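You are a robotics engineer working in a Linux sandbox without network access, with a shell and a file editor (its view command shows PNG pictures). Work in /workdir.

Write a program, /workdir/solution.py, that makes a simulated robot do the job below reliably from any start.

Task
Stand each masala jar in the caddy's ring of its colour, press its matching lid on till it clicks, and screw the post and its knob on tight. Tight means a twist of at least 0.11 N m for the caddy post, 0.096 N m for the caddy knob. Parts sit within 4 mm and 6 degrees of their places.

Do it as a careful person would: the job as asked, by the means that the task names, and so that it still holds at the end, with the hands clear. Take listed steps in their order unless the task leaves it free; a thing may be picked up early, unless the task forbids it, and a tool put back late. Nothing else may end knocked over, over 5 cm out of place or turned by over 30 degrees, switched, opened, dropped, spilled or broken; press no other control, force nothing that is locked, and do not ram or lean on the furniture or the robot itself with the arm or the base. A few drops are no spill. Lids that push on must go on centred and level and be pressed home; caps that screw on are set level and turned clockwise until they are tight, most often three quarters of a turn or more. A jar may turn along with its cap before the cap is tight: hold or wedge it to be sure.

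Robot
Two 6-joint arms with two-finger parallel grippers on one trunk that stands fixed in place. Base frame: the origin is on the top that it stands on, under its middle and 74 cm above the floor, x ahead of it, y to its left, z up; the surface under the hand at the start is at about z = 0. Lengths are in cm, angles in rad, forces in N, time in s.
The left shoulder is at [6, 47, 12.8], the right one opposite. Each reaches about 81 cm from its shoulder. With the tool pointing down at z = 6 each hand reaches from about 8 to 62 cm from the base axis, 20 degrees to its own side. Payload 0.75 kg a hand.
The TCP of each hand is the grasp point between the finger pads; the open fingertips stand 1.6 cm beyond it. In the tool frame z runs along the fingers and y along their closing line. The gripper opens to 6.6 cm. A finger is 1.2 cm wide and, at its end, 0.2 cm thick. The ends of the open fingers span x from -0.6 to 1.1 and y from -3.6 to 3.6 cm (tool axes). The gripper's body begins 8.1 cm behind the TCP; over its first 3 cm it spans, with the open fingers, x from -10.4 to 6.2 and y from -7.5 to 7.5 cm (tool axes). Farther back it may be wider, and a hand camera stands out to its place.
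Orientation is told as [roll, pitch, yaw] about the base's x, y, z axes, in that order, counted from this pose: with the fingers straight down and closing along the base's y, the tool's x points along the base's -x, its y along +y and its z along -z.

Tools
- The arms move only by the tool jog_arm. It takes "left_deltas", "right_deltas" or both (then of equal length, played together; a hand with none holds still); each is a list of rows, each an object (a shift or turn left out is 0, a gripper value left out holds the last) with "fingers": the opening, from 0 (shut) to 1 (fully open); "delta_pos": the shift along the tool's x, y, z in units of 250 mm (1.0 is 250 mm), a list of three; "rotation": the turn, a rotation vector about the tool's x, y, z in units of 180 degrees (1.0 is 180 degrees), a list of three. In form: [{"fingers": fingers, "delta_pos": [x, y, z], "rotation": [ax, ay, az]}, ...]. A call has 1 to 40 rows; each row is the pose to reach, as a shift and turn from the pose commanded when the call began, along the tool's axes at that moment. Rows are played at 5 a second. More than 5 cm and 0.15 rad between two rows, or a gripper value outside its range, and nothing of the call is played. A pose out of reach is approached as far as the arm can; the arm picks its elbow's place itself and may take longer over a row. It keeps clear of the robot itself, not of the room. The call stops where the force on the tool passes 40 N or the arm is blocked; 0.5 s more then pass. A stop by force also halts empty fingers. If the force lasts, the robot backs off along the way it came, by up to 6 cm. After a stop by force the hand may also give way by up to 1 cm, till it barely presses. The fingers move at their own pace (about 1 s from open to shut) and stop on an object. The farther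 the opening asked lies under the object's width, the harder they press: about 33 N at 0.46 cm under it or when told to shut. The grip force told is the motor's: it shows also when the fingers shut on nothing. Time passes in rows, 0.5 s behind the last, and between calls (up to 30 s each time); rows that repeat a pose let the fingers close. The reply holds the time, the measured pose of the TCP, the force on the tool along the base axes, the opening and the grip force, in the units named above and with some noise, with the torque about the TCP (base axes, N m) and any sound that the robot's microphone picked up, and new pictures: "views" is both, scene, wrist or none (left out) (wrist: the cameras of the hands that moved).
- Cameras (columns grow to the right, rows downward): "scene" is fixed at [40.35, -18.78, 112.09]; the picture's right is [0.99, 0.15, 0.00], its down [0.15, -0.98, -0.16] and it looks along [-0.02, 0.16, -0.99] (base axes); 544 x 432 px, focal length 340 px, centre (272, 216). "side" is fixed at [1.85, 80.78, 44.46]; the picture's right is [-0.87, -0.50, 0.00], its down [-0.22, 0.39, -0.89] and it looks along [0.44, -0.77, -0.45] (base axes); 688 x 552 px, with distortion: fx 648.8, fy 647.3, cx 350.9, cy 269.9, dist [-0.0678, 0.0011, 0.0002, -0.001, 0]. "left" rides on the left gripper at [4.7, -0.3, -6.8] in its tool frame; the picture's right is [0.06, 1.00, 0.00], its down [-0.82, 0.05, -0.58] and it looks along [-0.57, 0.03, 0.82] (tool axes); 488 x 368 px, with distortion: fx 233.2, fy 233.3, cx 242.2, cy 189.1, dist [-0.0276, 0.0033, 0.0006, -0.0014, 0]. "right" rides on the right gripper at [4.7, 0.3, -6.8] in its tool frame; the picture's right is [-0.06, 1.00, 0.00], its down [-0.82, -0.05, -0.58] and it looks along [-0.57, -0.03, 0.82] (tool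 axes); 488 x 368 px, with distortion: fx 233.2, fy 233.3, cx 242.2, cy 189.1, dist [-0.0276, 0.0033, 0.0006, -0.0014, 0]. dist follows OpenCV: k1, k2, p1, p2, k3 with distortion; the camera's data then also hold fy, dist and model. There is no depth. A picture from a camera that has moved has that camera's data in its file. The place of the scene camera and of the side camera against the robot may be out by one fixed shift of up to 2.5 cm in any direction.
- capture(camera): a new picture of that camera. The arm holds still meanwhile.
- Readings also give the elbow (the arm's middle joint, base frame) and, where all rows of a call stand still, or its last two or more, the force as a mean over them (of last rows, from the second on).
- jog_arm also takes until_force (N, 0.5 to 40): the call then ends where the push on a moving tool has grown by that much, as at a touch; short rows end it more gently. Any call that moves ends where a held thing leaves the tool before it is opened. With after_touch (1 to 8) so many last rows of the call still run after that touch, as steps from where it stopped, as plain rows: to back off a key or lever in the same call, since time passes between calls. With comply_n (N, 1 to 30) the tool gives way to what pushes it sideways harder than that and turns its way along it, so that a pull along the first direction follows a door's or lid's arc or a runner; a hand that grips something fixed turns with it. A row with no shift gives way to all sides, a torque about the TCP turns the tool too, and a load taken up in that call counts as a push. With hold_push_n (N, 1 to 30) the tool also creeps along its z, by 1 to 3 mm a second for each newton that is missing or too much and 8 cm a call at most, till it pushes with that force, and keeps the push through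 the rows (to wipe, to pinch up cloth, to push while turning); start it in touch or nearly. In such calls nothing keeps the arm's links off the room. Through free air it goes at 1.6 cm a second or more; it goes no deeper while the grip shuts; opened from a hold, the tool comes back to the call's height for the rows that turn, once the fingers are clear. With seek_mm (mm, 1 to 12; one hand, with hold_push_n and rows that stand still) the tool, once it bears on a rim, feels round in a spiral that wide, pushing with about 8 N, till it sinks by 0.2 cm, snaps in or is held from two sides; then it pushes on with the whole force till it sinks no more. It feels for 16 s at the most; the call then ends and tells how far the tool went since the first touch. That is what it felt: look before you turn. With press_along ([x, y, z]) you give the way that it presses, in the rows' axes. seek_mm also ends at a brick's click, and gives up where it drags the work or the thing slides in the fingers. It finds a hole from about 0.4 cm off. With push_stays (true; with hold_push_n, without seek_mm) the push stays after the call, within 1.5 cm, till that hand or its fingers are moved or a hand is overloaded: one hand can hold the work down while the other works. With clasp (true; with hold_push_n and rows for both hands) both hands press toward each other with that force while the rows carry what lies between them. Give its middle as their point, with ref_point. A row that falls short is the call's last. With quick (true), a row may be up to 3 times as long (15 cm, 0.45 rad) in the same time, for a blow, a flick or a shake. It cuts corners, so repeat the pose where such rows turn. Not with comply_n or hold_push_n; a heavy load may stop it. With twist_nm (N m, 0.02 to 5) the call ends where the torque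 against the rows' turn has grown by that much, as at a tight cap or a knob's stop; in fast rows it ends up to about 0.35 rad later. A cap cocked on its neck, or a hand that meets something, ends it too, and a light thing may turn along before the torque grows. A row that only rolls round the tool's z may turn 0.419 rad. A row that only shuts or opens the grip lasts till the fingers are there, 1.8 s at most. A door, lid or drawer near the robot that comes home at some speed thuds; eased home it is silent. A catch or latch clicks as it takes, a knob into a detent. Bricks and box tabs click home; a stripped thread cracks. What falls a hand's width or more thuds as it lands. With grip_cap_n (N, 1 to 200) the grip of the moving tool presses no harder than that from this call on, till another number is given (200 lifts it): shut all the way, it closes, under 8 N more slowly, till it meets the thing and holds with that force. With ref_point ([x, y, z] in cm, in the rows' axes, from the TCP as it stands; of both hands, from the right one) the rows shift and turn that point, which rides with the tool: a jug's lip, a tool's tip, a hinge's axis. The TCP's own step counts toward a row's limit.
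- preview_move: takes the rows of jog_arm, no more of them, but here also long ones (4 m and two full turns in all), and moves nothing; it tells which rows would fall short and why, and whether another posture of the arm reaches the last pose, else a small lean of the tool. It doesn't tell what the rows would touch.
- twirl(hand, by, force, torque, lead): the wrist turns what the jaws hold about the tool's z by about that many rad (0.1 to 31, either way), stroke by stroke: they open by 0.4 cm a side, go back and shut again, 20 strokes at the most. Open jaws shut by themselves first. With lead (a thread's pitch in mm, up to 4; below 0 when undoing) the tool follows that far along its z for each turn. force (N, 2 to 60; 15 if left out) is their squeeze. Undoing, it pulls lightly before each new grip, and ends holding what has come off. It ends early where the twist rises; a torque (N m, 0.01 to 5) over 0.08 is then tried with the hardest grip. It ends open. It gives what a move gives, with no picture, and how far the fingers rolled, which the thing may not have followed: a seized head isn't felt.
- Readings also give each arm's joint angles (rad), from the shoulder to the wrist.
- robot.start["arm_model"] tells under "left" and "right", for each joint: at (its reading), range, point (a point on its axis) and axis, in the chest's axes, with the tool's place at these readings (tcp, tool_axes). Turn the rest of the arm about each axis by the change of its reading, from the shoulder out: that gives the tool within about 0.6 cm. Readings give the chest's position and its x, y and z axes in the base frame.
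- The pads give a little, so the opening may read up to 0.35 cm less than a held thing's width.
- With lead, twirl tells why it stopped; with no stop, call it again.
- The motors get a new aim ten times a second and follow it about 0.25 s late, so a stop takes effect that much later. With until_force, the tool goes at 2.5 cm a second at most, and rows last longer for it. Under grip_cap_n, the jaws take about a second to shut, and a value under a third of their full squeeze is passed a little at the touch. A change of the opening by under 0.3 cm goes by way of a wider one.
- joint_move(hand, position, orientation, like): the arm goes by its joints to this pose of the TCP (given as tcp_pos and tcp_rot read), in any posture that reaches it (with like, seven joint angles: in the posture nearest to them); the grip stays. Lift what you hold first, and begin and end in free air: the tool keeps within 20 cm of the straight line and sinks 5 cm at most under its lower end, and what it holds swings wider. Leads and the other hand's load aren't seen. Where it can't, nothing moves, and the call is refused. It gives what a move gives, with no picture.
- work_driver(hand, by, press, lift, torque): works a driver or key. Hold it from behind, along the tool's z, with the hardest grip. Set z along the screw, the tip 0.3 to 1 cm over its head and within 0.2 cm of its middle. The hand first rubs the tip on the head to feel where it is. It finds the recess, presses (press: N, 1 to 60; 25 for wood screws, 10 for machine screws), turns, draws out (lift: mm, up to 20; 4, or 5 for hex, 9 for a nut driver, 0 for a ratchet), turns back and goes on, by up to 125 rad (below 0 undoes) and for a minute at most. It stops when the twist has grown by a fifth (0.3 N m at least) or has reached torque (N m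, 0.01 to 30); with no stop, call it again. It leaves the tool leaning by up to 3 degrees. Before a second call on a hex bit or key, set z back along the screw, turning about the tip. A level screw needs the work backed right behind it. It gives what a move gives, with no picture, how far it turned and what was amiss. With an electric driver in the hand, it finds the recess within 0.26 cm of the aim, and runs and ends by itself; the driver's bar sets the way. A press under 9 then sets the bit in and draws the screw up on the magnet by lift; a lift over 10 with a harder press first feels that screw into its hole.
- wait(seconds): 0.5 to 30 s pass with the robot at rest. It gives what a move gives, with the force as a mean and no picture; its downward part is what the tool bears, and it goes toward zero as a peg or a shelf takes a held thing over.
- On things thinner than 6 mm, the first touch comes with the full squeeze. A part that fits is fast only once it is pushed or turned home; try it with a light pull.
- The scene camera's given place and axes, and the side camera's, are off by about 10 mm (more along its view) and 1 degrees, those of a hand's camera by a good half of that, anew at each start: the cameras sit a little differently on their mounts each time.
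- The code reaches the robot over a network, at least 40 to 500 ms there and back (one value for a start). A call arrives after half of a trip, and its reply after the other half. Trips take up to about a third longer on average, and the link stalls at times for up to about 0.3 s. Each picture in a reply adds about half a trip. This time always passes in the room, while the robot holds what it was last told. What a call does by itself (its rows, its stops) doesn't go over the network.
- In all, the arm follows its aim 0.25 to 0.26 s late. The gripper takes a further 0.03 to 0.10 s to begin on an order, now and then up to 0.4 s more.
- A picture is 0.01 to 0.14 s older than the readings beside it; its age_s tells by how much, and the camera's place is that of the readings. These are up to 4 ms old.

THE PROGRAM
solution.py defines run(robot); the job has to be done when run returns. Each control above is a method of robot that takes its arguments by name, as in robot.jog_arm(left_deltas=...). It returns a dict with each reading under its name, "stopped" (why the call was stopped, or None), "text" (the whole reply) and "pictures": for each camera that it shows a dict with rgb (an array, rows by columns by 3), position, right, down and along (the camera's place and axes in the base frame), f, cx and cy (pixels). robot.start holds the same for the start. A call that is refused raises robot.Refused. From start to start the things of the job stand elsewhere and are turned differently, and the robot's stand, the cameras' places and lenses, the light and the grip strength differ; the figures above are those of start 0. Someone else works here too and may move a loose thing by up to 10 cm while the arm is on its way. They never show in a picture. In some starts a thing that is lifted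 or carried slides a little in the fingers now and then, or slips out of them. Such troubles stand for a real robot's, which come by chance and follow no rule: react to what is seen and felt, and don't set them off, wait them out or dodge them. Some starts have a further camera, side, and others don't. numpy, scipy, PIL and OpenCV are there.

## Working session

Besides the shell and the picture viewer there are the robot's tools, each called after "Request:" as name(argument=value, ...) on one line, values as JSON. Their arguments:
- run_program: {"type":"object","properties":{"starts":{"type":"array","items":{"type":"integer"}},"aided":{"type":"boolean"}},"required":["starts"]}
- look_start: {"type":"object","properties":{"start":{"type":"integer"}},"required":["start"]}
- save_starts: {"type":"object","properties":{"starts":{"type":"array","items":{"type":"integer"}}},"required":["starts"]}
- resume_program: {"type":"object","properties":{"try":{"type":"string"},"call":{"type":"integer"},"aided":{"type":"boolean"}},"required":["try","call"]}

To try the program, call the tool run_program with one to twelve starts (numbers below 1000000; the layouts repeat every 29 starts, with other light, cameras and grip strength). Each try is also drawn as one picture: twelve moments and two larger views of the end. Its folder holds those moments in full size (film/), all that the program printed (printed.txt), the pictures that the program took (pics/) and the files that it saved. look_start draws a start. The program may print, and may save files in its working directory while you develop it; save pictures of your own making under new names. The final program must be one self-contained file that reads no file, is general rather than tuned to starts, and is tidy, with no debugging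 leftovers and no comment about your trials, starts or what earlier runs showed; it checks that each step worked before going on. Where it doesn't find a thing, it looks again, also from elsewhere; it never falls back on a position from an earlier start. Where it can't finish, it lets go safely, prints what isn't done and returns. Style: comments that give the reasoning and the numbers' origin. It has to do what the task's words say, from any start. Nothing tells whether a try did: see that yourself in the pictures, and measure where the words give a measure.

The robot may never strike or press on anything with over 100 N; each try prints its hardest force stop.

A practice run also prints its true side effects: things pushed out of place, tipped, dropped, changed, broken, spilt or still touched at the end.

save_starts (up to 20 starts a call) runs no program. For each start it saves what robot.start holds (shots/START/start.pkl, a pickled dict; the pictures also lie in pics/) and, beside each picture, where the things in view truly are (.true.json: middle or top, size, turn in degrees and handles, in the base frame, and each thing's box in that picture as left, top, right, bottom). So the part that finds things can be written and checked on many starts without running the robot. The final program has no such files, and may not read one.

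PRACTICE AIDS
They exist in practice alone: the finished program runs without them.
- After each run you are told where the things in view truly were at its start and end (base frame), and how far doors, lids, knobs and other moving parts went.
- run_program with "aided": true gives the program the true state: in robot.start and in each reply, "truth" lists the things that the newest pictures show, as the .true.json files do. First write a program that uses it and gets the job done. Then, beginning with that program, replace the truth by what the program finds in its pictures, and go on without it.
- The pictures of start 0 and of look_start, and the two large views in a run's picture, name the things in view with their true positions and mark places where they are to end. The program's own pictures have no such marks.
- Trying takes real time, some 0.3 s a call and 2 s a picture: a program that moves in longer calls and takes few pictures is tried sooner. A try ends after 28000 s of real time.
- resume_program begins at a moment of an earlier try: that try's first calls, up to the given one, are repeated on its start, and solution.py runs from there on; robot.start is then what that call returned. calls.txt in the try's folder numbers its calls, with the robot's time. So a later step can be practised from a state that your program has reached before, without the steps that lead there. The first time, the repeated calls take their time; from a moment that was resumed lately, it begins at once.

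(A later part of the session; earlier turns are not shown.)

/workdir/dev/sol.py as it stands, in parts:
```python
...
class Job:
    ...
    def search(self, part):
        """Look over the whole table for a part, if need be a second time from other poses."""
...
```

```bash
cd /workdir; cat > dev/scr.py <<'EOF'
"""the screwing phase of a run in brief"""
import sys,re
for r in sys.argv[1:]:
    print('==',r); on=False; line=''
    for l in open('/workdir/runs/%s/detail.txt'%r):
        if re.search(r'trip (post|knob)',l): on=True
        if not on: continue
        if 'plan ' in l and 'lean' in l or 'TROUBLE' in l or 'on stud' in l or ' grip ' in l: print(line+l.rstrip()[:110]); line=''
        elif '] roll' in l: m=re.search(r'roll (\S+) of (\S+) tw (\S+)',l); line+=(' %s'%m[3] if m[2]=='0.07' else ' [%s/%s %s]'%m.groups())
        elif 'regrip z' in l: m=re.search(r'z (\S+) width (\S+) foot \[(.*?)\] (.*)',l); print(line,'z',m[1],'w',m[2],'fz',m[3].split()[2][:4],m[4].replace(', 1.5]',']')); line=''
        elif 'seat off' in l: print(line,l.strip()); line=''
EOF
python3 dev/scr.py 036_start103 036_start108
```

```text
== 036_start103
  plan left lean 0.35 yaws -0.92 -1.40 from [66.244 44.04   0.2  ] wait [14.    -0.043  0.   ]
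  width 1.67 grip 22.1
  plan left lean 0.00 yaws -1.40 -0.97 from [14.321 -0.089  0.179] wait None
  width 1.66 grip 21.8
  on stud z 0.24
 [2.40/2.40 -0.016] z 0.19 w 1.70 fz 8.63 [([35.0, 4.2], -92.0)]
 [4.90/4.90 -0.010] z 0.11 w 1.68 fz 8.39 [([35.0, 4.2], -92.0)]
 [5.00/5.00 -0.000] z 0.05 w 1.68 fz 8.62 [([35.0, 4.2], -92.0)]
 [4.80/4.80 -0.010] z -0.05 w 1.70 fz 9.13 [([35.0, 4.2], -92.0)]
 [1.66/5.00 -0.183] z -0.04 w 1.70 fz 9.01 [([35.0, 4.2], -92.0)]
 0.092 0.135 0.157 seat off [0.005 0.036 0.   ] tilt 0.0
  plan right lean 0.00 yaws 0.73 1.40 from [ 27.421 -27.798   0.2  ] wait [14.    -0.043  0.   ]
  width 3.51 grip 22.4
  plan left lean 0.00 yaws -1.40 -0.97 from [13.904  0.098 -0.207] wait None
  width 3.51 grip 22.3
 [-0.50/-0.50 -0.040]  on stud z 0.47
 [2.90/2.90 -0.028] z 0.49 w 3.66 fz 2.98 [([35.0, 4.2], -92.0)]
 [4.90/4.90 0.009] z 0.35 w 3.64 fz 2.77 [([35.0, 4.2], -92.0)]
 [4.90/4.90 0.001] z 0.28 w 3.65 fz 3.19 [([35.0, 4.2], -92.0)]
 [4.90/4.90 -0.008] z 0.21 w 3.66 fz 3.62 [([35.0, 4.2], -92.0)]
 [4.90/4.90 -0.007] z 0.18 w 3.71 fz 2.98 [([35.0, 4.2], -92.0)]
 [4.90/4.90 -0.017] z 0.08 w 3.67 fz 3.02 [([35.0, 4.2], -92.0)]
 [4.90/4.90 -0.045] z 0.02 w 3.69 fz 3.14 [([35.0, 4.2], -92.0)]
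 [4.90/4.90 -0.025] z -0.06 w 3.66 fz 3.25 [([35.0, 4.2], -92.0)]
 [0.44/4.90 -0.144] z -0.10 w 3.63 fz 3.33 [([35.0, 4.2], -92.0)]
 0.146 0.143 0.132 0.140 0.091 0.459 seat off [ 0.039 -0.039  0.   ] tilt 0.0
== 036_start108
  plan left lean 0.00 yaws -0.55 -1.36 from [37.423 27.888  0.2  ] wait [16.    -0.102  0.   ]
  width 1.69 grip 31.1
  plan right lean 0.06 yaws 1.36 0.94 from [16.17  -0.295  0.212] wait None
  width 1.67 grip 31.1
 [-0.50/-0.50 0.009] [0.50/0.50 -0.009] [-0.50/-0.50 -0.068]  on stud z 0.33
 [2.70/2.70 0.002] z 0.38 w 1.66 fz 8.47 [([39.5, -1.7], -90.0)]
 [4.40/4.40 -0.084] z 0.25 w 1.66 fz 8.19 [([39.6, -1.8], -95.0)]
 [4.60/4.60 -0.002] z 0.15 w 1.68 fz 8.53 [([39.6, -1.8], -95.0)]
 [4.80/4.80 -0.068] z 0.12 w 1.68 fz 8.26 [([39.4, -2.0], -98.0)]
 [2.33/4.90 -0.173] z 0.06 w 1.70 fz 8.78 [([39.4, -2.0], -98.0)]
 0.072 0.022 0.006 0.074 0.154 seat off [ 0.057 -0.004  0.   ] tilt 0.0
  plan right lean 0.12 yaws 0.44 0.93 from [ 45.617 -28.588   0.2  ] wait None
  width 3.5 grip 31.1
  on stud z 0.54
 [1.50/1.50 0.123] z 0.54 w 3.64 fz 2.58 [([39.3, -2.2], -98.0)]
 -0.000 0.036 0.009 -0.015 -0.040 0.054 0.005 0.023 0.017 [2.30/2.30 -0.055] z 0.42 w 3.70 fz 2.92 [([39.2, -2.5], -98.0)]
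 [3.00/3.00 -0.036] z 0.50 w 3.67 fz 2.72 [([39.1, -2.6], -98.0)]
 [3.00/3.00 -0.057] z 0.41 w 3.61 fz 2.42 [([39.1, -2.6], -98.0)]
 [2.90/2.90 0.030] z 0.42 w 3.60 fz 3.30 [([39.0, -2.8], -99.0)]
 [3.00/3.00 -0.019] z 0.35 w 3.64 fz 3.14 [([38.9, -2.9], -99.0)]
 [3.20/3.20 0.002] z 0.31 w 3.67 fz 2.97 [([38.9, -2.9], -99.0)]
 [3.30/3.30 -0.025] z 0.21 w 3.67 fz 2.62 [([38.9, -2.9], -99.0)]
 [3.30/3.30 -0.000] z 0.16 w 3.65 fz 3.19 [([38.8, -3.1], -102.0)]
 [3.40/3.40 -0.066] z 0.09 w 3.57 fz 2.38 [([38.6, -3.3], -103.0)]
 [3.70/3.70 -0.079] z 0.09 w 3.65 fz 3.51 [([38.6, -3.5], -104.0)]
 [3.90/3.90 -0.044] z 0.01 w 3.64 fz 3.21 [([38.8, -3.8], -106.0)]
 [0.60/4.00 -0.167] z 0.06 w 3.38 fz 1.74 [([38.8, -3.8], -106.0)]
 0.126 0.118 0.128 0.189 seat off [-0.003 -0.044  0.   ] tilt 0.0
```

```bash
cd /workdir; python3 dev/scr.py 036_start109 036_start110 | grep -v "^ \[[24]\.[0-9]*/[24]"; grep -B22 -A3 "TROUBLE in stand_jar" runs/036_start110/detail.txt | cut -c1-150
```

```text
== 036_start109
  plan left lean 0.00 yaws -1.48 -1.36 from [ 8.627 18.378  0.2  ] wait [16.     0.095  0.   ]
  width 1.7 grip 25.2
  plan right lean 0.00 yaws 1.36 0.90 from [16.209 -0.125  0.201] wait None
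  width 1.67 grip 25.5
 [-0.50/-0.50 -0.059] [0.50/0.50 -0.011] [-0.50/-0.50 -0.060]  on stud z 0.21
 [5.00/5.00 -0.000] z 0.14 w 1.69 fz 8.90 [([37.9, -6.2], -89.0)]
 [1.08/4.90 -0.146] z -0.01 w 1.68 fz 8.86 [([37.7, -6.4], -90.0)]
 0.092 0.077 0.146 0.131 0.174 seat off [-0.006 -0.019  0.   ] tilt 0.0
  plan right lean 0.00 yaws -0.06 0.90 from [ 55.426 -50.046   0.2  ] wait None
  width 3.45 grip 25.1
 [-0.50/-0.50 -0.041]  on stud z 0.78
 [3.27/4.90 -0.081] z -0.11 w 3.62 fz 3.44 [([37.7, -6.5], -90.0)]
 0.131 0.133 0.162 seat off [0.062 0.006 0.   ] tilt 0.0
== 036_start110
  plan left lean 0.00 yaws -0.12 -0.92 from [54.805 40.907  0.2  ] wait None
  width 1.65 grip 33.0
  on stud z 0.33
 [5.00/5.00 -0.003] z 0.13 w 1.67 fz 8.46 [([37.8, 3.7], -89.0)]
 [1.47/4.90 -0.200] z 0.06 w 1.65 fz 8.78 [([37.6, 4.0], -91.0)]
 0.165 seat off [0.001 0.006 0.   ] tilt 0.0
  plan right lean 0.00 yaws 0.25 1.36 from [ 49.628 -35.737   0.2  ] wait [16.    -0.421  0.   ]
  width 3.39 grip 33.0
  plan left lean 0.00 yaws -1.36 -0.92 from [15.966 -0.177  0.055] wait None
  width 3.53 grip 32.7
  on stud z 0.50
 [0.90/4.90 -0.044] z -0.08 w 3.63 fz 3.43 [([37.6, 4.1], -90.0)]
 0.116 0.124 0.157 seat off [-0.029 -0.047  0.   ] tilt 0.0
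[157 t=310.8] pick right pink jar 
  [158] fit spot: d [-0.011  0.043 -0.07 ] turn [-0. -0. -0.] sup 0.85 n 91 sd [0.137 0.06  0.214]
  [160] steer r 0.02 t -0.03 z 0.06 ang 0.018 F [0.9, -0.8, 1.7]
  [160] fit pick: d [ 0.039 -0.008 -0.112] turn [-0. -0. -0.] sup 0.80 n 85 sd [0.079 0.041 0.099]
  [161] steer r 0.17 t -0.19 z 0.06 ang 0.005 F [0.8, -0.7, 2.3]
  [162] steer r -0.04 t 0.19 z -0.12 ang 0.006 F [0.4, -0.1, 1.7]
  [163] steer r -0.04 t 0.18 z -0.17 ang 0.006 F [-1.0, 1.1, 1.7]
  [164] steer r -0.06 t 0.09 z -0.17 ang 0.007 F [-1.2, -0.1, 1.4]
  width 5.39 grip 32.2
[165 t=321.3] bring_over right 
  [166] load: d [-0.164 -0.017  0.196] turn [ 0.196 -0.857 -0.   ] foot [ 1.647 -0.017  5.677] at [24.405 11.748  8.117]
  [166] fit fit_caddy: d [0.205 0.219 0.221] turn [-0.     0.     0.024] sup 0.69 n 211 sd [0.116 0.045 0.148]
  [166] fit bring_over: d [-0.036  0.009  0.035] turn [ 0. -0. -0.] sup 0.82 n 85 sd [0.126 0.073 0.184]
  [168] steer r 0.10 t 0.05 z -0.31 ang 0.007 F [5.7, 11.1, 0.0]
  [168] load: d [ 0.058 -0.02  -0.072] turn [ 0.25   1.837 -0.   ] foot [ 1.705 -0.037  5.604] at [32.283 10.019  3.821]
  [169] steer r -0.03 t 0.28 z -0.09 ang 0.011 F [4.6, 10.8, -0.1]
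  [170] steer r -0.12 t -0.01 z 0.03 ang 0.012 F [5.2, 10.8, 0.6]
  [171] steer r -0.08 t -0.01 z 0.11 ang 0.010 F [-0.5, -1.3, -2.7]
[171 t=333.4] stand_jar right  
  [172] steer r 0.18 t -0.06 z 0.75 ang 0.006 F [2.6, 7.4, 0.9]
  [173] steer r 0.07 t -0.05 z 0.75 ang 0.012 F [1.3, 2.7, 7.3]
  [174] steer r 0.19 t -0.06 z 0.77 ang 0.024 F [1.1, -0.9, 10.9]
  TROUBLE in stand_jar the pink jar rests on its ring's rim
  TROUBLE in trip the pink jar rests on its ring's rim
[174 t=335.9] recover
[176 t=337.9] put_down right  
```

```bash
cd /workdir; ls; ls runs | tail -20; wc -l src/*.py; cat dev/build.sh; cat dev/e.sh
```

```text
dev
pics
runs
shots
solution.py
src
src_v1
start0
tmp
027_start3
027_start8
028_start5
028_start8
029_start8
030_start101
030_start102
031_start103
031_start104
031_start105
031_start106
032_start0
033_start107
033_start108
034_start108
035_start108
036_start103
036_start108
036_start109
036_start110
  101 src/a_head.py
  181 src/b_view.py
  139 src/c_shape.py
  284 src/d_arm.py
   87 src/e_find.py
  145 src/f_bench.py
  678 src/g_job.py
 1615 total
#!/bin/bash
cat /workdir/src/[a-z]_*.py > /workdir/dev/sol.py
#!/bin/bash
cd /workdir; PYTHONPATH=dev:$PYTHONPATH python3 -c "from ed import *; import sys; exec(sys.stdin.read())" && bash dev/build.sh
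```

```bash
cd /workdir; cat src/g_job.py
```

```text
# ---------------------------------------------------------------- looking for things

# Poses from which an arm's camera covers its half of the table: bearing from the shoulder (toward
# the middle), distance, height, turn and lean of the tool.  The elbow stays clear of the walls.
OVERVIEW = [(1.2, 38, 30, -1.2, -0.4), (0.2, 43, 30, -1.6, -0.4), (0.3, 29, 30, -2, -0.4), (0.2, 28, 30, 0, -0.2),
            (0.2, 47, 26, 0, 0), (0, 38, 30, 1.2, -0.4), (-0.2, 28, 30, 2, -0.4), (0.8, 33, 30, 1.6, -0.4)]

RISES = (0, 2, 4, 6, 9, 13)   # what a way may begin or end with, to get over things

# For each shape: the height of its seat above what it is mounted on (caddy, jar, caddy, post),
# how far above the seat it first touches, the height of its foot when carried over the caddy,
# and the shape that takes it.
SEATS = {JAR: (1.2, 1.6, 9.8, RING), LID: (5.9, 0.5, 12.2, JAR),
         POST: (1.79, 1.3, 14.3, HUB), KNOB: (10.5, 1.05, 16.0, POST)}
THREADS = {POST: 0.33, KNOB: 0.57}   # how far they sink while they are turned, at 1 mm a turn
TIGHT = 0.15   # N m: the task's 0.11, and 0.04 for the doubt in the reading


class Job:
    def __init__(self, robot):
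        self.robot, self.bench = robot, None
        self.arms = [Arm(robot, side) for side in SHOULDER]

    def get_ready(self):
        """Find the caddy, calibrate each arm on it and find the parts."""
        _, place, axes = max((search_caddy(View(self.robot.start["pictures"][camera]), np.array([36, 0, 0]), 21)
                              for camera in ("left", "right", "scene")), key=lambda found: found[0])
        self.arms[1].swing(*self.parking(self.arms[1]))
        for count, arm in enumerate(self.arms * 3):
            place, axes = self.calibrate(arm, place, axes)
            arm.swing(*self.parking(arm))
            arm.parked = True
            if count > 0 and self.align():
                break
        else:
            raise Trouble("the two arms do not agree on where the caddy is")
        self.bench = Bench(self.arms[0].caddy[0])
        finds = []
        for nudge in (0, 1):   # a part that is not known could be knocked over
            if any(part.place is None for part in self.bench.parts):
                left, right = (self.overview(arm, nudge) for arm in self.arms)
                self.bench.wall = find_wall(left + right, self.bench.middle) - 0.5
                finds += self.finds(self.arms[0], left) + self.finds(self.arms[1], right)
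                self.allot(finds, self.bench.parts)

    def align(self):
        """An arm alone cannot tell the offset of its first joint.  The caddy lies where the two
        arms' distances meet; they must then agree on its turn, or it was moved meanwhile."""
        left, right = (apart(arm.caddy[0], arm.shoulder) for arm in self.arms)
        x, y, _ = SHOULDER["left"]
        across = (right ** 2 - left ** 2) / (4 * y)
        place = np.array([x + np.sqrt(max(left ** 2 - (y - across) ** 2, 0)), across, 0])
        offsets = [bearing(place - arm.shoulder) - bearing(arm.caddy[0] - arm.shoulder) for arm in self.arms]
        turns = [about_z(offset) @ arm.caddy[1] for offset, arm in zip(offsets, self.arms)]
        if np.abs(offsets).max() > 0.1 or abs(bearing(turns[0].T @ turns[1][:, 0])) > 0.03:
            return False
        for arm, offset, axes in zip(self.arms, offsets, turns):
            arm.offsets[0] += offset
            arm.caddy = place + arm.caddy[0] * UP, axes
        return True

    @staticmethod
    def calibrate(arm, place, axes):
        """Calibrate an arm; if that fails, look for the caddy anew, from elsewhere each time."""
        for twist in (0.4, -0.4, None):
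            try:
                arm.calibrate(place, axes)
                return arm.caddy
            except Trouble as trouble:
                if twist is None:
                    raise
                print(f"Looking for the caddy again: {trouble}.")
            arm.offsets, arm.mount = np.zeros(6), arm.given_mount
            yaw = bearing([36, 0, 0] - arm.shoulder)
            view = arm.swing(arm.shoulder * [1, 1, 0] + 42 * heading(yaw) + 28 * UP, tool_axes(yaw + twist, 0.2), look=True)
            _, place, axes = search_caddy(view, np.array([36, 0, 0]), 24)

    def overview(self, arm, nudge=0.0):
        """Views that cover this arm's half of the table."""
        self.use(arm)
        inward, views = -np.sign(arm.shoulder[1]), []
        for direction, distance, height, twist, lean in OVERVIEW:
            yaw = inward * (direction + 0.2 * nudge)
            pose = arm.within_reach(arm.shoulder * [1, 1, 0] + (distance + 5 * nudge) * heading(yaw) + height * UP,
                                    tool_axes(yaw + inward * twist, lean))
            views.append(arm.swing(*pose, look=True) if views else self.travel(arm, *pose, fingers=OPEN, look=True))
        return views

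    def finds(self, arm, views):
        """What stands on this arm's half of the table: score, shape, place and colour misses."""
        for view, (shape, place, axes) in itertools.product(views, self.mounted(arm)):
            view.mask(shape.hull(place, axes))
        inward = -np.sign(arm.shoulder[1])
        sides = sorted([8 * inward, self.bench.middle[1] - 63 * inward])
        return [(score, shape, place, colour_misses(views, arm.white, shape, place))
                for score, shape, place in scan(views, list(SEATS), (3, sides[0]), (self.bench.wall, sides[1]))
                if score > 0.45 and self.bench.is_table(place)]

    def allot(self, finds, parts):
        """Share out the finds among the parts by shape and colour, each find once."""
        finds = [find for find in finds
                 if not any(other[0] > find[0] and apart(other[2], find[2]) < 3 for other in finds)]
        costs = np.zeros((len(parts), len(finds) + len(parts)))   # a part may also stay unfound
        for i, part in enumerate(parts):
            for j, (score, shape, place, misses) in enumerate(finds):
                miss = misses[COLOURS.index(part.colour)] if part.colour else 0
                fits = shape is part.shape and (not part.colour or miss < misses.min() + 0.25)
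                stayed = part.place is not None and apart(part.place, place) < 2
                blanks = sum(apart(blank, place) < 2 for blank in part.blanks)
                costs[i, j] = 0.5 * miss - score - 0.2 * stayed + 0.25 * blanks if fits else 1
        for i, j in zip(*linear_sum_assignment(costs)):
            if j < len(finds):
                parts[i].place, parts[i].axes = finds[j][2], LEVEL

    def search(self, part):
        """Look over the whole table for a part, if need be a second time from other poses."""
        last = self.bench.middle if part.place is None else part.place
        part.place, part.fast = None, False
        for nudge in (0, 1):
            for arm in sorted(self.arms, key=lambda arm: apart(arm.shoulder, last)):
                self.allot(self.finds(arm, self.overview(arm, nudge)), [
                    p for p in self.bench.parts if p.seat is None and (p.place is None or p.place[1] * arm.shoulder[1] > 0)])
                if part.place is not None:
                    return
        raise Trouble(f"the {part.name} is not to be seen on the table")

    def spot(self, arm, part, view):
        """Measure a part in a close view: at its seat if it was left there, or else wherever it
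        stands within 13 cm of its last place."""
        if part.place[2] > 0.9:
            guesses = [self.goal_of(arm, part) + 0.2 * UP] * self.measure_caddy(arm, view)
        else:
            others = [p.place for p in self.bench.parts if p is not part and p.place is not None]
            guesses = [place for score, _, place in scan([view], [part.shape], part.place - 13, part.place + 13)[:6]
                       if score > 0.35 and self.bench.is_table(place) and all(apart(place, p) > 2.5 for p in others)]
            guesses.sort(key=lambda place: apart(place, part.place) > 1.5)
        for place in guesses:
            fit = fit_outline([view], part.shape.outline, place, LEVEL, [0.5, 0.5, 0.3, 0, 0, 0], (6, 5, 4, 3, 2, 2))
            misses = colour_misses([view], arm.white, part.shape, fit.place)
            if fit.support > 0.5 and (not part.colour or misses[COLOURS.index(part.colour)] < misses.min() + 0.2):
                part.place, part.axes = fit.place, LEVEL
                return True
        return False

    def mounted(self, arm, caddy=None):
        """Shape, place and axes of the caddy's pieces and all that stands in it, as this arm measures them."""
        place, axes = caddy or arm.caddy
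        pieces = [(PLATE, np.zeros(3)), (HUB, PLATE.height * UP)] + [(RING, ring + PLATE.height * UP) for ring in RINGS]
        pieces += [(part.shape, part.seat) for part in self.bench.parts if part.seat is not None]
        return [(shape, place + axes @ seat, axes) for shape, seat in pieces]

    @staticmethod
    def hiding(things):
        """A test of which points some things hide from an eye."""
        def hidden(eye, points):
            covered = np.zeros(len(points), bool)
            for shape, place, axes in things:
                covered |= shape.blocks(axes.T @ (eye - place), (points - place) @ axes, 0.1)
            return covered
        return hidden

    def fit_caddy(self, arm, view, place, axes, in_front):
        """Fit the caddy, with all that is mounted in it, to a view."""
        things, outline = self.mounted(arm, (place, axes)), []
        for own in things:
            points, tangents = own[0].outline(axes.T @ (view.eye - own[1]), 0.4)
            points = own[1] + points @ axes.T
            shown = ~self.hiding([thing for thing in [*things[1:], *in_front] if thing is not own])(view.eye, points)
            outline.append(np.hstack([(points[shown] - place) @ axes, tangents[shown]]))
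        outline = np.hsplit(np.vstack(outline), 2)
        return fit_outline([view], lambda eye: outline, place, axes, [0.4, 0.4, 0.2, 0, 0, 0.03], WIDE)

    def measure_caddy(self, arm, view, in_front=()):
        """Find the caddy in a view, where it was or within 12 cm of there; tells whether it shows."""
        tops = [RING_TOP if self.bench.part(JAR, colour).seat is None else SEATS[JAR][0] + JAR.height
                for colour in COLOURS]
        maps = colour_maps(view)
        if arm.load:
            in_front = [(arm.load.shape, view.tcp + view.tool @ arm.foot, view.tool @ arm.load_axes)]

        def guesses():
            yield arm.caddy
            _, place, axes = search_caddy(view, arm.caddy[0], 12, tops)
            for shift in [np.zeros(3), *(0.6 * heading(k * np.pi / 3) for k in range(6))]:
                yield place + shift, axes

        for guess in guesses():
            fit = self.fit_caddy(arm, view, *guess, in_front)
            # Its outline is the same every 45 degrees, so the colours have to agree as well.
            colours = ring_score(view, maps, np.tile(fit.place, (8, 1)),
                                 turn(np.arange(8)[:, None] * np.pi / 4 * UP) @ fit.axes, tops)
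            if fit.support > 0.48 and fit.count > 30 and colours.argmax() == 0:
                self.caddy_at(arm, fit.place, fit.axes)
                return True
        return False

    def caddy_at(self, arm, place, axes):
        """Note the caddy's pose.  The other arm keeps its own measure unless the caddy was moved."""
        for other in self.arms:
            if other is arm or apart(other.caddy[0], place) > 0.8 or abs(bearing(other.caddy[1].T @ axes[:, 0])) > 0.04:
                other.caddy = place, axes
        self.bench.caddy = place
        for part in self.bench.parts:
            if part.seat is not None:
                part.place = place + axes @ part.seat

    def look_over(self, arm, place, attempt):
        """A view of a place from well above it; each attempt looks from another side."""
        yaw = bearing(place - arm.shoulder) + (0, 0.9, -0.9)[attempt % 3]
        return self.travel(arm, *self.roomy(arm, place * [1, 1, 0] - 5 * heading(yaw) + 25 * UP, tool_axes(yaw)),
                           look=True)

    def find_caddy(self, arm):
        if not any(self.measure_caddy(arm, self.look_over(arm, arm.caddy[0], attempt)) for attempt in range(3)):
            raise Trouble("the caddy is not to be seen")

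    def measure_load(self, arm, view, first=False):
        """See how the part sits in the fingers now.  It may have slid or swung between the pads,
        but it stays midway between them and square to them."""
        shape = arm.load.shape
        if not arm.holds:
            raise Trouble(f"the {arm.load.name} is not in the fingers, which read {arm.opening} cm")
        own, hidden = arm.own_view(), self.hiding(self.mounted(arm)[1:])
        pinch = shape.pinch * UP   # the fit runs in the tool frame, about the pinched point

        def fit(outline, start, slid, swung, slack, windows=WIDE):
            def centred(eye):
                points, tangents = outline(eye + pinch)
                return points - pinch, tangents

            return fit_outline([own], centred, start.place - slid * view.tool[2], about_y(swung) @ start.axes,
                               [slack[0], 0.02, slack[1], slack[2] / 5, slack[2], 0], windows,
                               lambda eye, points: hidden(view.eye, view.tcp + points @ view.tool.T))

        last = Fit(arm.foot + arm.load_axes @ pinch, arm.load_axes)
        slides = sorted(np.arange(-1, shape.height - shape.pinch + 0.3, 0.5), key=abs)
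        if shape in THREADS:
            # The knob's round outline shows no swing; the post's foot does, but not over the hub's rim.
            best = max((fit(shape.sharp_outline, last, slid, 0, (0.07 if first else 0.02, 0.3, 0)) for slid in slides),
                       key=lambda found: found.support)
            if first and shape is POST:
                best = max((fit(shape.outline, best, 0, swung, (0.1, 0.1, 0.05), WIDE[3:]) for swung in (0, -0.1, 0.1)),
                           key=lambda found: found.support)
        else:
            best = fit(shape.outline, last, 0, 0, (0.01, 0.01, 0.003), (2, 2))
            needed = best.support + (0 if first else 0.1)   # a pose that was measured is not given up lightly
            for swung, slid in itertools.product((0, -0.15, 0.15), slides):
                if best.support < 0.75 or first and swung == slid == 0:
                    moved = fit(shape.outline, last, slid, swung, (0.3, 0.3, 0.1))
                    if moved.support > max(needed, best.support):
                        best = moved
        if best.support < 0.4:
            raise Trouble(f"the {arm.load.name} does not show in the fingers as it should")
        arm.foot, arm.load_axes = best.place - best.axes @ pinch, best.axes
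        return shape, view.tcp + view.tool @ arm.foot, view.tool @ arm.load_axes

    # ------------------------------------------------------------ moving

    @staticmethod
    def parking(arm):
< truncated lines 263-401 >
...rt = arm.load
        view = self.travel(arm, spot + 3 * UP - axes @ arm.foot, axes, look=True)
        try:
            self.measure_load(arm, view, first=True)
        except Trouble:   # a part that shows badly is set down as it was gripped
            if not arm.holds:
                raise
        axes = self.upright(arm, axes)
        for gap in (1.0, 0.2, -0.15):
            arm.steer(arm.foot, arm.at(arm.foot) * [1, 1, 0] + gap * UP, axes)
        self.spot(arm, part, self.let_go(arm))

    # ------------------------------------------------------------ mounting

    def base_of(self, arm, part):
        """The mounted thing that takes the part, and all the others that may hide it."""
        shape, things = SEATS[part.shape][3], self.mounted(arm)[1:]
        base = min((thing for thing in things if thing[0] is shape), key=lambda t: apart(t[1], self.goal_of(arm, part)))
        return base, [thing for thing in things if thing is not base]

    def vantage(self, arm, axes):
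        """Where to stop with the load so that the camera sees most of what takes it, and from close by."""
        (shape, place, _), others = self.base_of(arm, arm.load)
        over = place * [1, 1, 0] + SEATS[arm.load.shape][2] * UP - axes @ arm.foot
        poses = [arm.within_reach(over + shift, axes) for shift in np.mgrid[-8:9:2, -8:9:2, 0:1].reshape(3, -1).T]
        rooms = self.bench.arm_room(arm, poses, arm.opening, arm.load, 0, arm.load_points())
        own, scores = arm.own_view(), []
        for (tcp, _), room in zip(poses, rooms):
            eye = tcp + axes @ arm.mount[0]
            points = shape.outline(eye - place, 0.5)[0]
            points = place + points[points[:, 2] > 0.7 * min(shape.height, 9) - 1.5]   # its upper part counts
            load = arm.load.shape, tcp + axes @ arm.foot, axes @ arm.load_axes
            shown = (sample(own.clear, own.project((points - tcp) @ axes)) > 0.5) & ~self.hiding([load, *others])(eye, points)
            scores.append(shown.mean() - 0.02 * apart(tcp, over) - 0.02 * apart(eye, place) - max(1.5 - room, 0))
        for _ in range(arm.load.troubles):   # a new attempt looks from elsewhere
            taken = poses[np.argmax(scores)][0]
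            scores = [score - 0.3 * (apart(tcp, taken) < 5) for score, (tcp, _) in zip(scores, poses)]
        return poses[np.argmax(scores)]

    def bring_over(self, arm, axes):
        """Carry the held part to just above its seat; returns the seat's place and the tool's axes."""
        part = arm.load
        _, entry, carried, _ = SEATS[part.shape]
        planned = self.goal_of(arm, part)
        view = self.travel(arm, *self.vantage(arm, axes), look=True)
        load = self.measure_load(arm, view, first=True)
        if not self.measure_caddy(arm, view):
            self.find_caddy(arm)
            raise Trouble("the caddy did not show where it was")
        if apart(self.goal_of(arm, part), planned) > 2.5:
            raise Trouble("the caddy has been moved")
        # Jars have 2 mm of play in their rings, so what takes the part is measured by itself.
        (shape, place, _), others = self.base_of(arm, part)
        fit = fit_outline([view], shape.outline, place, LEVEL, [0.2, 0.2, 0.03, 0, 0, 0],
                          (8, 6, 4, 3, 2, 2), self.hiding([*others, load]))
        goal = self.goal_of(arm, part) + (fit.place - place) * [1, 1, 0] * (fit.support > 0.45)
        axes = self.upright(arm, axes)
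        arm.move(*(arm.within_reach(goal * [1, 1, 0] + height * UP - axes @ arm.foot, axes)
                   for height in np.linspace(carried, goal[2] + entry + 2, 4)[[0, 0, 1, 2, 3]]))
        for _ in range(3):   # once more if the part has slid on the way down
            foot = arm.foot
            self.measure_load(arm, arm.steer(foot, goal + (entry + 1.1) * UP, axes, look=True))
            axes = self.upright(arm, axes)
            if np.linalg.norm(arm.foot - foot) < 0.3:
                break
        arm.steer(arm.foot, goal + (entry + 0.4) * UP, axes)
        arm.centre(arm.foot, goal, axes, 0.06 if part.shape in THREADS else 0.1)
        return goal, axes

    def stand_jar(self, arm, goal, axes):
        for gap in (0.8, 0.05, 0.05):
            if arm.at(arm.foot)[2] > goal[2] + gap + 0.25:
                arm.steer(arm.foot, goal + gap * UP, axes)
        if arm.at(arm.foot)[2] > goal[2] + 0.6:
            raise Trouble(f"the {arm.load.name} rests on its ring's rim")

    def press_lid(self, arm, goal, axes):
        """Press in steps of 2 to 4 N till the click is heard, which takes up to 20 N."""
        arm.steer(arm.foot, goal + 0.15 * UP, axes)
        for _ in range(14):
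            if not arm.clicked and arm.push < 26:
                arm.steer(arm.foot, np.r_[goal[:2], arm.at(arm.foot)[2] - 0.5], axes)
        if not arm.clicked:
            raise Trouble(f"the {arm.load.name} did not click")
        arm.load.fast = True

    @staticmethod
    def bear_down(arm, over, axes, floor):
        """Lower the held part in steps of about 4 N till it bears 5 N, or has passed the floor.
        Without such a push the joints' friction lets the hand wander 8 mm up and down."""
        for _ in range(6):
            if arm.push < 5 and arm.at(arm.foot)[2] > floor:
                arm.steer(arm.foot, np.r_[over[:2], arm.at(arm.foot)[2] - 0.5], axes)

    def find_thread(self, arm, goal, axes):
        """Lower the part onto its stud.  The hole is found within 1 mm only; a part that rests on
        the stud's tip slides in when it is turned to and fro under a light push."""
        sunk = goal[2] + (SEATS[arm.load.shape][1] + THREADS[arm.load.shape]) / 2   # between tip and thread
        for k in range(14):
            over = goal + 0.05 * np.sqrt(k) * heading(2.4 * k)   # a sunflower spiral, 1.8 mm wide
            arm.centre(arm.foot, over, axes, 0.06, 1)
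            self.bear_down(arm, over, axes, sunk)
            if arm.at(arm.foot)[2] < sunk:
                self.bear_down(arm, arm.at(arm.foot), axes, goal[2] - 0.3)
                # It may just have slid in the fingers, and would fall over when they open.
                _, foot, _ = self.measure_load(arm, arm.move(look=True))
                if foot[2] < sunk and apart(foot, goal) < 0.4 and arm.push > 2:
                    arm.load.fast = True
                    return axes
                break
            axes = about_z(-arm.roll(arm.foot, axes, 0.5 if k % 2 else -0.5)) @ axes
        raise Trouble(f"the {arm.load.name} did not find its stud")

    @staticmethod
    def turn_room(arm, point, axes, sense):
        """How far the hand can roll about a point of its frame, clockwise (1) or back (-1)."""
        aim, aim_axes = arm.to_true(*arm.aim)
        pivot, sag, angle = aim + aim_axes @ point, aim_axes @ axes.T, 0.0
        while angle < 5:
            turned = sag @ about_z(-sense * (angle + 0.1)) @ axes
            pose = pivot - turned @ point, turned
            if arm.stretch(*pose) > 0.2 or sense * inverse(arm.side, *pose)[5] > 2.5:
                break
            angle += 0.1
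        return angle

    def regrip(self, arm, goal, axes, squeeze):
        """Open, roll back, see where the part stands and grip it again."""
        part, shape, point = arm.load, arm.load.shape, pinch_point(arm.load.shape)
        part.place = arm.at(arm.foot)
        part.place[2] = goal[2] + np.clip(part.place[2] - goal[2], 0.1, THREADS[shape] - 0.1)
        arm.move(fingers=gape(shape.width))
        arm.load = None
        # The freed hand sags, and 5 mm too low its pads would miss the knob's head.
        pinch = (shape.pinch + 0.7) * UP
        axes = about_z(-arm.roll(point, axes, -self.turn_room(arm, point, axes, -1),
                                 (arm.at(point) - part.place - pinch)[2])) @ axes
        fit = fit_close(arm.steer(point, part.place + pinch, axes, look=True), shape, part.place)
        if fit.support < 0.25:
            raise Trouble(f"the {part.name} does not stand on its stud")
        if fit.support > 0.4:
            part.place = fit.place
        self.caddy_at(arm, np.r_[part.place[:2], arm.caddy[0][2]], arm.caddy[1])   # turning drags it a little
        for _ in range(4):
            if abs(arm.at(point) - part.place - pinch)[2] > 0.5:
                arm.steer(point, part.place + pinch, axes)
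        arm.centre(point, part.place, axes, 0.08, 3)
        self.grip(arm, part, squeeze)
        return axes

    def screw(self, arm, goal, axes, planned):
        """Turn the part home, stroke by stroke, then creep on till it is tight.

        The first grip has the tilt that keeps the part upright; the later ones are as planned.
        The grip doubles as a clutch that slips at some 0.2 N m: that takes all of it on the thin
        post, and about 20 N on the knob.
        """
        part, turned = arm.load, 0
        while turned < 2 * np.pi * THREADS[part.shape] / 0.1 + 25:
            room = self.turn_room(arm, arm.foot, axes, 1)
            angle = arm.roll(arm.foot, axes, room, room / (2 * np.pi) * 0.1, twist_nm=0.09)   # 1 mm of pitch
            home, turned = angle < room or arm.twist > 0.07, turned + max(angle, 2)
            axes = self.regrip(arm, goal, about_z(bearing(axes[:, 1]) - bearing(planned[:, 1]) - angle) @ planned,
                               200 if part.shape is POST else 22 if home else 16)
            twists = [0]
            if home:   # a push keeps the caddy from turning along
                self.bear_down(arm, arm.at(arm.foot), axes, arm.at(arm.foot)[2] - 0.4)
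            while home and len(twists) < 10 and twists[-1] < TIGHT:
                axes = about_z(-arm.roll(arm.foot, axes, 0.07, rest=3)) @ axes
                twists.append(arm.twist)
            # A weak grip slips on the post sooner.  The knob's twist then finishes it, as that
            # passes through the post's thread as well.
            if twists[-1] >= TIGHT or part.shape is POST and np.median(twists[-5:]) > 0.08:
                return
        raise Trouble(f"the {part.name} turns without getting tight")

    def check_seat(self, arm, part, view):
        """Measure the part against the caddy, and count it as mounted if it sits as the task asks."""
        for attempt in range(3):
            self.measure_caddy(arm, view, [(part.shape, part.place, LEVEL)])
            others = [thing for thing in self.mounted(arm) if thing[0] is RING or apart(thing[1], part.place) > 3]
            fit = fit_outline([view], part.shape.outline, part.place, LEVEL, [0.2, 0.2, 0.2, 0.05, 0.05, 0],
                              (8, 6, 5, 4, 3, 2, 2), self.hiding(others))
            seat = arm.caddy[1].T @ (fit.place - arm.caddy[0])
            miss = seat - self.seat_of(part)
            if fit.support > 0.4 and np.linalg.norm(miss) < 0.4 and tilt(fit.axes) < np.radians(5):
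                part.seat = seat - miss[2] * UP   # its height is better known from what it rests on
                return
            if attempt < 2:
                yaw = bearing(part.place - arm.shoulder) + (0.6, -0.6)[attempt]
                pose = look_pose(part.shape, part.place + 2 * UP, tool_axes(yaw, 0.25))
                view = self.travel(arm, *self.roomy(arm, *pose), fingers=OPEN, look=True)
        raise Trouble(f"the {part.name} seems to sit {np.linalg.norm(miss):.1f} cm and "
                      f"{np.degrees(tilt(fit.axes)):.0f} degrees off")

    # ------------------------------------------------------------ the whole job

    def trip(self, part):
        """Take a part to its seat, or to where the next trip can take it from."""
        if part.place is None:
            self.search(part)
        arm, lean, pick_yaw, end_yaw, spot = self.plan(part)
        self.use(arm)
        arm.lean, planned = lean, tool_axes(end_yaw, lean)
        if self.pick(arm, part, tool_axes(pick_yaw, lean)):
            if spot is None:
                self.mount(arm, part, planned)
            else:
                self.put_down(arm, spot, planned)
        arm.lean = None

    def mount(self, arm, part, planned):
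        goal, axes = (part.place, planned) if part.fast else self.bring_over(arm, planned)
        if part.shape is JAR:
            self.stand_jar(arm, goal, axes)
        elif part.shape is LID:
            arm.clicked = part.fast
            self.press_lid(arm, goal, axes)
        else:
            self.screw(arm, self.goal_of(arm, part) if part.fast else goal,
                       axes if part.fast else self.find_thread(arm, goal, axes), planned)
        self.check_seat(arm, part, self.let_go(arm))

    def recover(self):
        """After a trip that broke off: get the hand up and empty, with its part set down safely."""
        for arm in self.arms:
            if arm.lean is None:
                continue
            arm.move()
            part = arm.load
            if arm.holds and not part.fast:
                arm.move(*arm.rise(np.clip(SEATS[part.shape][2] - arm.at(arm.foot)[2], 0, 3)))   # off its seat
                spot = self.bench.free_spot(part)
                yaw = grips(self.bench, arm, part, spot, 6)[1][np.abs(LEANS - arm.lean).argmin()]
                self.put_down(arm, spot, tool_axes(yaw, arm.lean))
            else:
                if part and not part.fast:
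                    part.place = None
                arm.load = None
                arm.move(fingers=gape(arm.opening))
                arm.move(*arm.rise(np.clip(22 - arm.pose[0][2], 0, 7)))
            arm.lean = None

    def assemble(self):
        for part in self.order():
            base = self.bench.base(part)
            for _ in range(10):
                if part.seat is not None or base and base.seat is None:
                    break
                try:
                    self.recover()
                    self.trip(part)
                except Trouble as trouble:
                    part.troubles += 1
                    print(f"Trying again: {trouble}.")

    def order(self):
        """Jars, lids, post, knob.  The rings that are hardest to reach come first, while a
        leaning hand still has room."""
        place, axes = self.arms[0].caddy
        colours = sorted(COLOURS, key=lambda colour: -min(
            apart(place + axes @ RINGS[COLOURS.index(colour)], shoulder) for shoulder in SHOULDER.values()))
        return ([self.bench.part(shape, colour) for shape in (JAR, LID) for colour in colours]
                + [self.bench.part(POST), self.bench.part(KNOB)])


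def run(robot):
    job = Job(robot)
    for step in (job.get_ready, job.assemble, job.recover, job.park):
        try:
            step()
        except Trouble as trouble:
            print(f"Giving up: {trouble}.")
            if step == job.get_ready:
                print("Not done: all of the job.")
                return
    left = [part.name for part in job.bench.parts if part.seat is None]
    print(f"Not done: {', '.join(left)}." if left else "Done: jars, lids, post and knob are in place.")
```

```bash
cd /workdir; sed -n 258,405p src/g_job.py
```

```text
    # ------------------------------------------------------------ moving

    @staticmethod
    def parking(arm):
        return arm.shoulder * [1, 1, 0] + [30, 0, 23], tool_axes(0)

    def use(self, arm):
        """Get the other arm out of this one's way (both, for None)."""
        for other in self.arms:
            if other is not arm and not other.parked:
                self.travel(other, *self.parking(other))
            other.parked = other is not arm

    def park(self):
        self.use(None)

    def roomy(self, arm, tcp, axes):
        """The pose nearest to this one that is within reach and has 2 cm of room."""
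        poses = [arm.within_reach(tcp + shift, axes)
                 for shift in np.mgrid[-9:10:3, -9:10:3, 0:7:3].reshape(3, -1).T]
        room = self.bench.arm_room(arm, poses, OPEN, None)
        return poses[np.argmax(np.minimum(room, 2) - [0.05 * np.linalg.norm(pose[0] - tcp) for pose in poses])]

    def travel(self, arm, tcp, axes, **options):
        """Go up, across and down, by the least detour that leaves 2 cm of room."""
        ends = [arm.to_true(*arm.aim), (tcp, axes)]

        def raised(end, by):
            return arm.within_reach(end[0] + by * UP, end[1]) if by else end

        best = (np.inf,)
        for detour in sorted(itertools.product(RISES, RISES, (0, 6, 12)), key=sum):
            if best[0] <= 0.03 * sum(detour):
                break
            first, last = map(raised, ends, detour)
            route = [first, *arm.arc(first, last, detour[2])]
            # 2.5 cm of doubt cover the gaps between rows and the places known only roughly.
            room = self.bench.arm_room(arm, route, OPEN, arm.load, 2.5, arm.load_points()).min()
            best = min(best, (max(2 - room, 0) + 0.03 * sum(detour), detour, route), key=lambda choice: choice[0])
        _, detour, route = best
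        up, down = ([raised(end, by / 2)] if by > 5 else [] for end, by in zip(ends, detour))
        # The arm follows late and cuts corners, so it stays a row longer in each.
        return arm.move(*up, route[0], *route, route[-1], *down, (tcp, axes), **options)

    @staticmethod
    def upright(arm, axes):
        """The tool axes nearest to these in which the held part stands upright."""
        return turn(np.cross(axes @ arm.load_axes[:, 2], UP)) @ axes

    # ------------------------------------------------------------ picking up and putting down

    def seat_of(self, part):
        """Where the part's foot belongs, in the caddy's frame."""
        base = self.bench.base(part)
        below = base.seat if base else RINGS[COLOURS.index(part.colour)] if part.colour else np.zeros(3)
        return below + SEATS[part.shape][0] * UP

    def goal_of(self, arm, part):
        return arm.caddy[0] + arm.caddy[1] @ self.seat_of(part)

    def seat_grips(self, arm, part):
        goal = self.goal_of(arm, part)
        if part.shape not in THREADS:
            return grips(self.bench, arm, part, goal, SEATS[part.shape][2] - 1.5 - goal[2])
        costs, yaws = grips(self.bench, arm, part, goal, 3)   # the spare reach is needed for rolling
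        return costs + 40 * np.abs(LEANS), yaws   # a leaning wrist is bad at screwing

    def plan(self, part):
        """The arm, lean and two yaws for the part's next trip, and the waiting spot if it has to
        change hands or grip on the way.  A part keeps its lean from one end of a trip to the other."""
        if part.fast:   # it only has to be gripped again where it is
            _, arm, k, yaws = min(((costs.min(), arm, costs.argmin(), yaws) for arm in self.arms
                                   for costs, yaws in [self.seat_grips(arm, part)]), key=lambda plan: plan[0])
            return arm, LEANS[k], yaws[k], yaws[k], None
        spot = self.bench.free_spot(part)
        picks, seats, waits = ([find(arm) for arm in self.arms] for find in (
            lambda arm: grips(self.bench, arm, part, part.place, 6), lambda arm: self.seat_grips(arm, part),
            lambda arm: grips(self.bench, arm, part, spot, 6)))
        second_trip = 2 + min((wait[0] + seat[0]).min() for wait, seat in zip(waits, seats))
        plans = []
        for arm, pick, seat, wait in zip(self.arms, picks, seats, waits):
            for end, extra, place in [(seat, 0, None), (wait, second_trip, spot)]:
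                costs = pick[0] + end[0] + extra
                k = costs.argmin()
                plans.append((costs[k], arm, LEANS[k], pick[1][k], end[1][k], place))
        best = min(plans, key=lambda plan: plan[0])
        if best[0] > 30:
            raise Trouble(f"no hand can get at the {part.name} and its seat")
        return best[1:]

    def pick(self, arm, part, axes):
        """Grip a part.  Returns False if it stands elsewhere than planned for."""
        shape, planned = part.shape, part.place
        over = shape.height - shape.pinch + 1.4   # lifts the fingertips 1 cm above the part
        tcp, _ = look_pose(shape, part.place, axes)
        view = self.travel(arm, *arm.within_reach(tcp, axes), fingers=OPEN, look=True)
        if not self.spot(arm, part, view):
            view = self.travel(arm, *self.roomy(arm, tcp + 10 * UP - 4 * axes[:, 2], axes), look=True)
            if not self.spot(arm, part, view):
                part.blanks.append(planned)
                self.search(part)
            return False
        if apart(part.place, planned) > 3:
            return False
        point = pinch_point(shape)
        arm.move(arm.within_reach(*grip_pose(shape, part.place + (over + 1.5) * UP, axes)), fingers=gape(shape.width))
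        view = arm.steer(point, part.place + (shape.pinch + over) * UP, axes, look=True)
        fit = fit_outline([view], shape.outline, part.place, LEVEL, [0.2, 0.2, 0.1, 0, 0, 0], (8, 6, 4, 3, 2, 2))
        if fit.support < 0.4:
            return False
        part.place = fit.place
        goal = part.place + shape.pinch * UP
        arm.centre(point, goal, axes, 0.3)
        arm.steer(point, goal + 0.6 * UP, axes)
        arm.steer(point, goal, axes)
        if arm.at(point)[2] > goal[2] + 0.2:
            arm.steer(point, goal, axes)
        arm.centre(point, goal, axes, 0.15, 2)
        self.grip(arm, part)
        return True

    @staticmethod
    def grip(arm, part, grip_cap_n=200):
        arm.move(fingers=0, grip_cap_n=grip_cap_n)
        if abs(arm.opening - part.shape.width) > 0.4:
            raise Trouble(f"the fingers shut to {arm.opening} cm, which is not the {part.name}'s width")
        tcp, axes = arm.pose
        arm.clicked = False
        arm.load, arm.foot, arm.load_axes = part, axes.T @ (part.place - tcp) * [1, 0, 1], axes.T

    def let_go(self, arm):
        """Open, draw the fingers clear of the part and look at it."""
        part, shape = arm.load, arm.load.shape
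        part.place, part.axes = arm.at(arm.foot), LEVEL
        threaded = shape in THREADS   # their height shows best from between the fingers
        close = arm.move(fingers=gape(shape.width), look=threaded)
        arm.load = None
        _, (tcp, axes) = way = arm.rise(shape.height - shape.pinch + 2.5)
        return arm.move(*way, arm.within_reach(tcp - 4 * axes[:, 2], axes), look=not threaded) or close

    def put_down(self, arm, spot, axes):
        """Stand the held part on the table."""
        part = arm.load
        view = self.travel(arm, spot + 3 * UP - axes @ arm.foot, axes, look=True)
        try:
            self.measure_load(arm, view, first=True)
        except Trouble:   # a part that shows badly is set down as it was gripped
```

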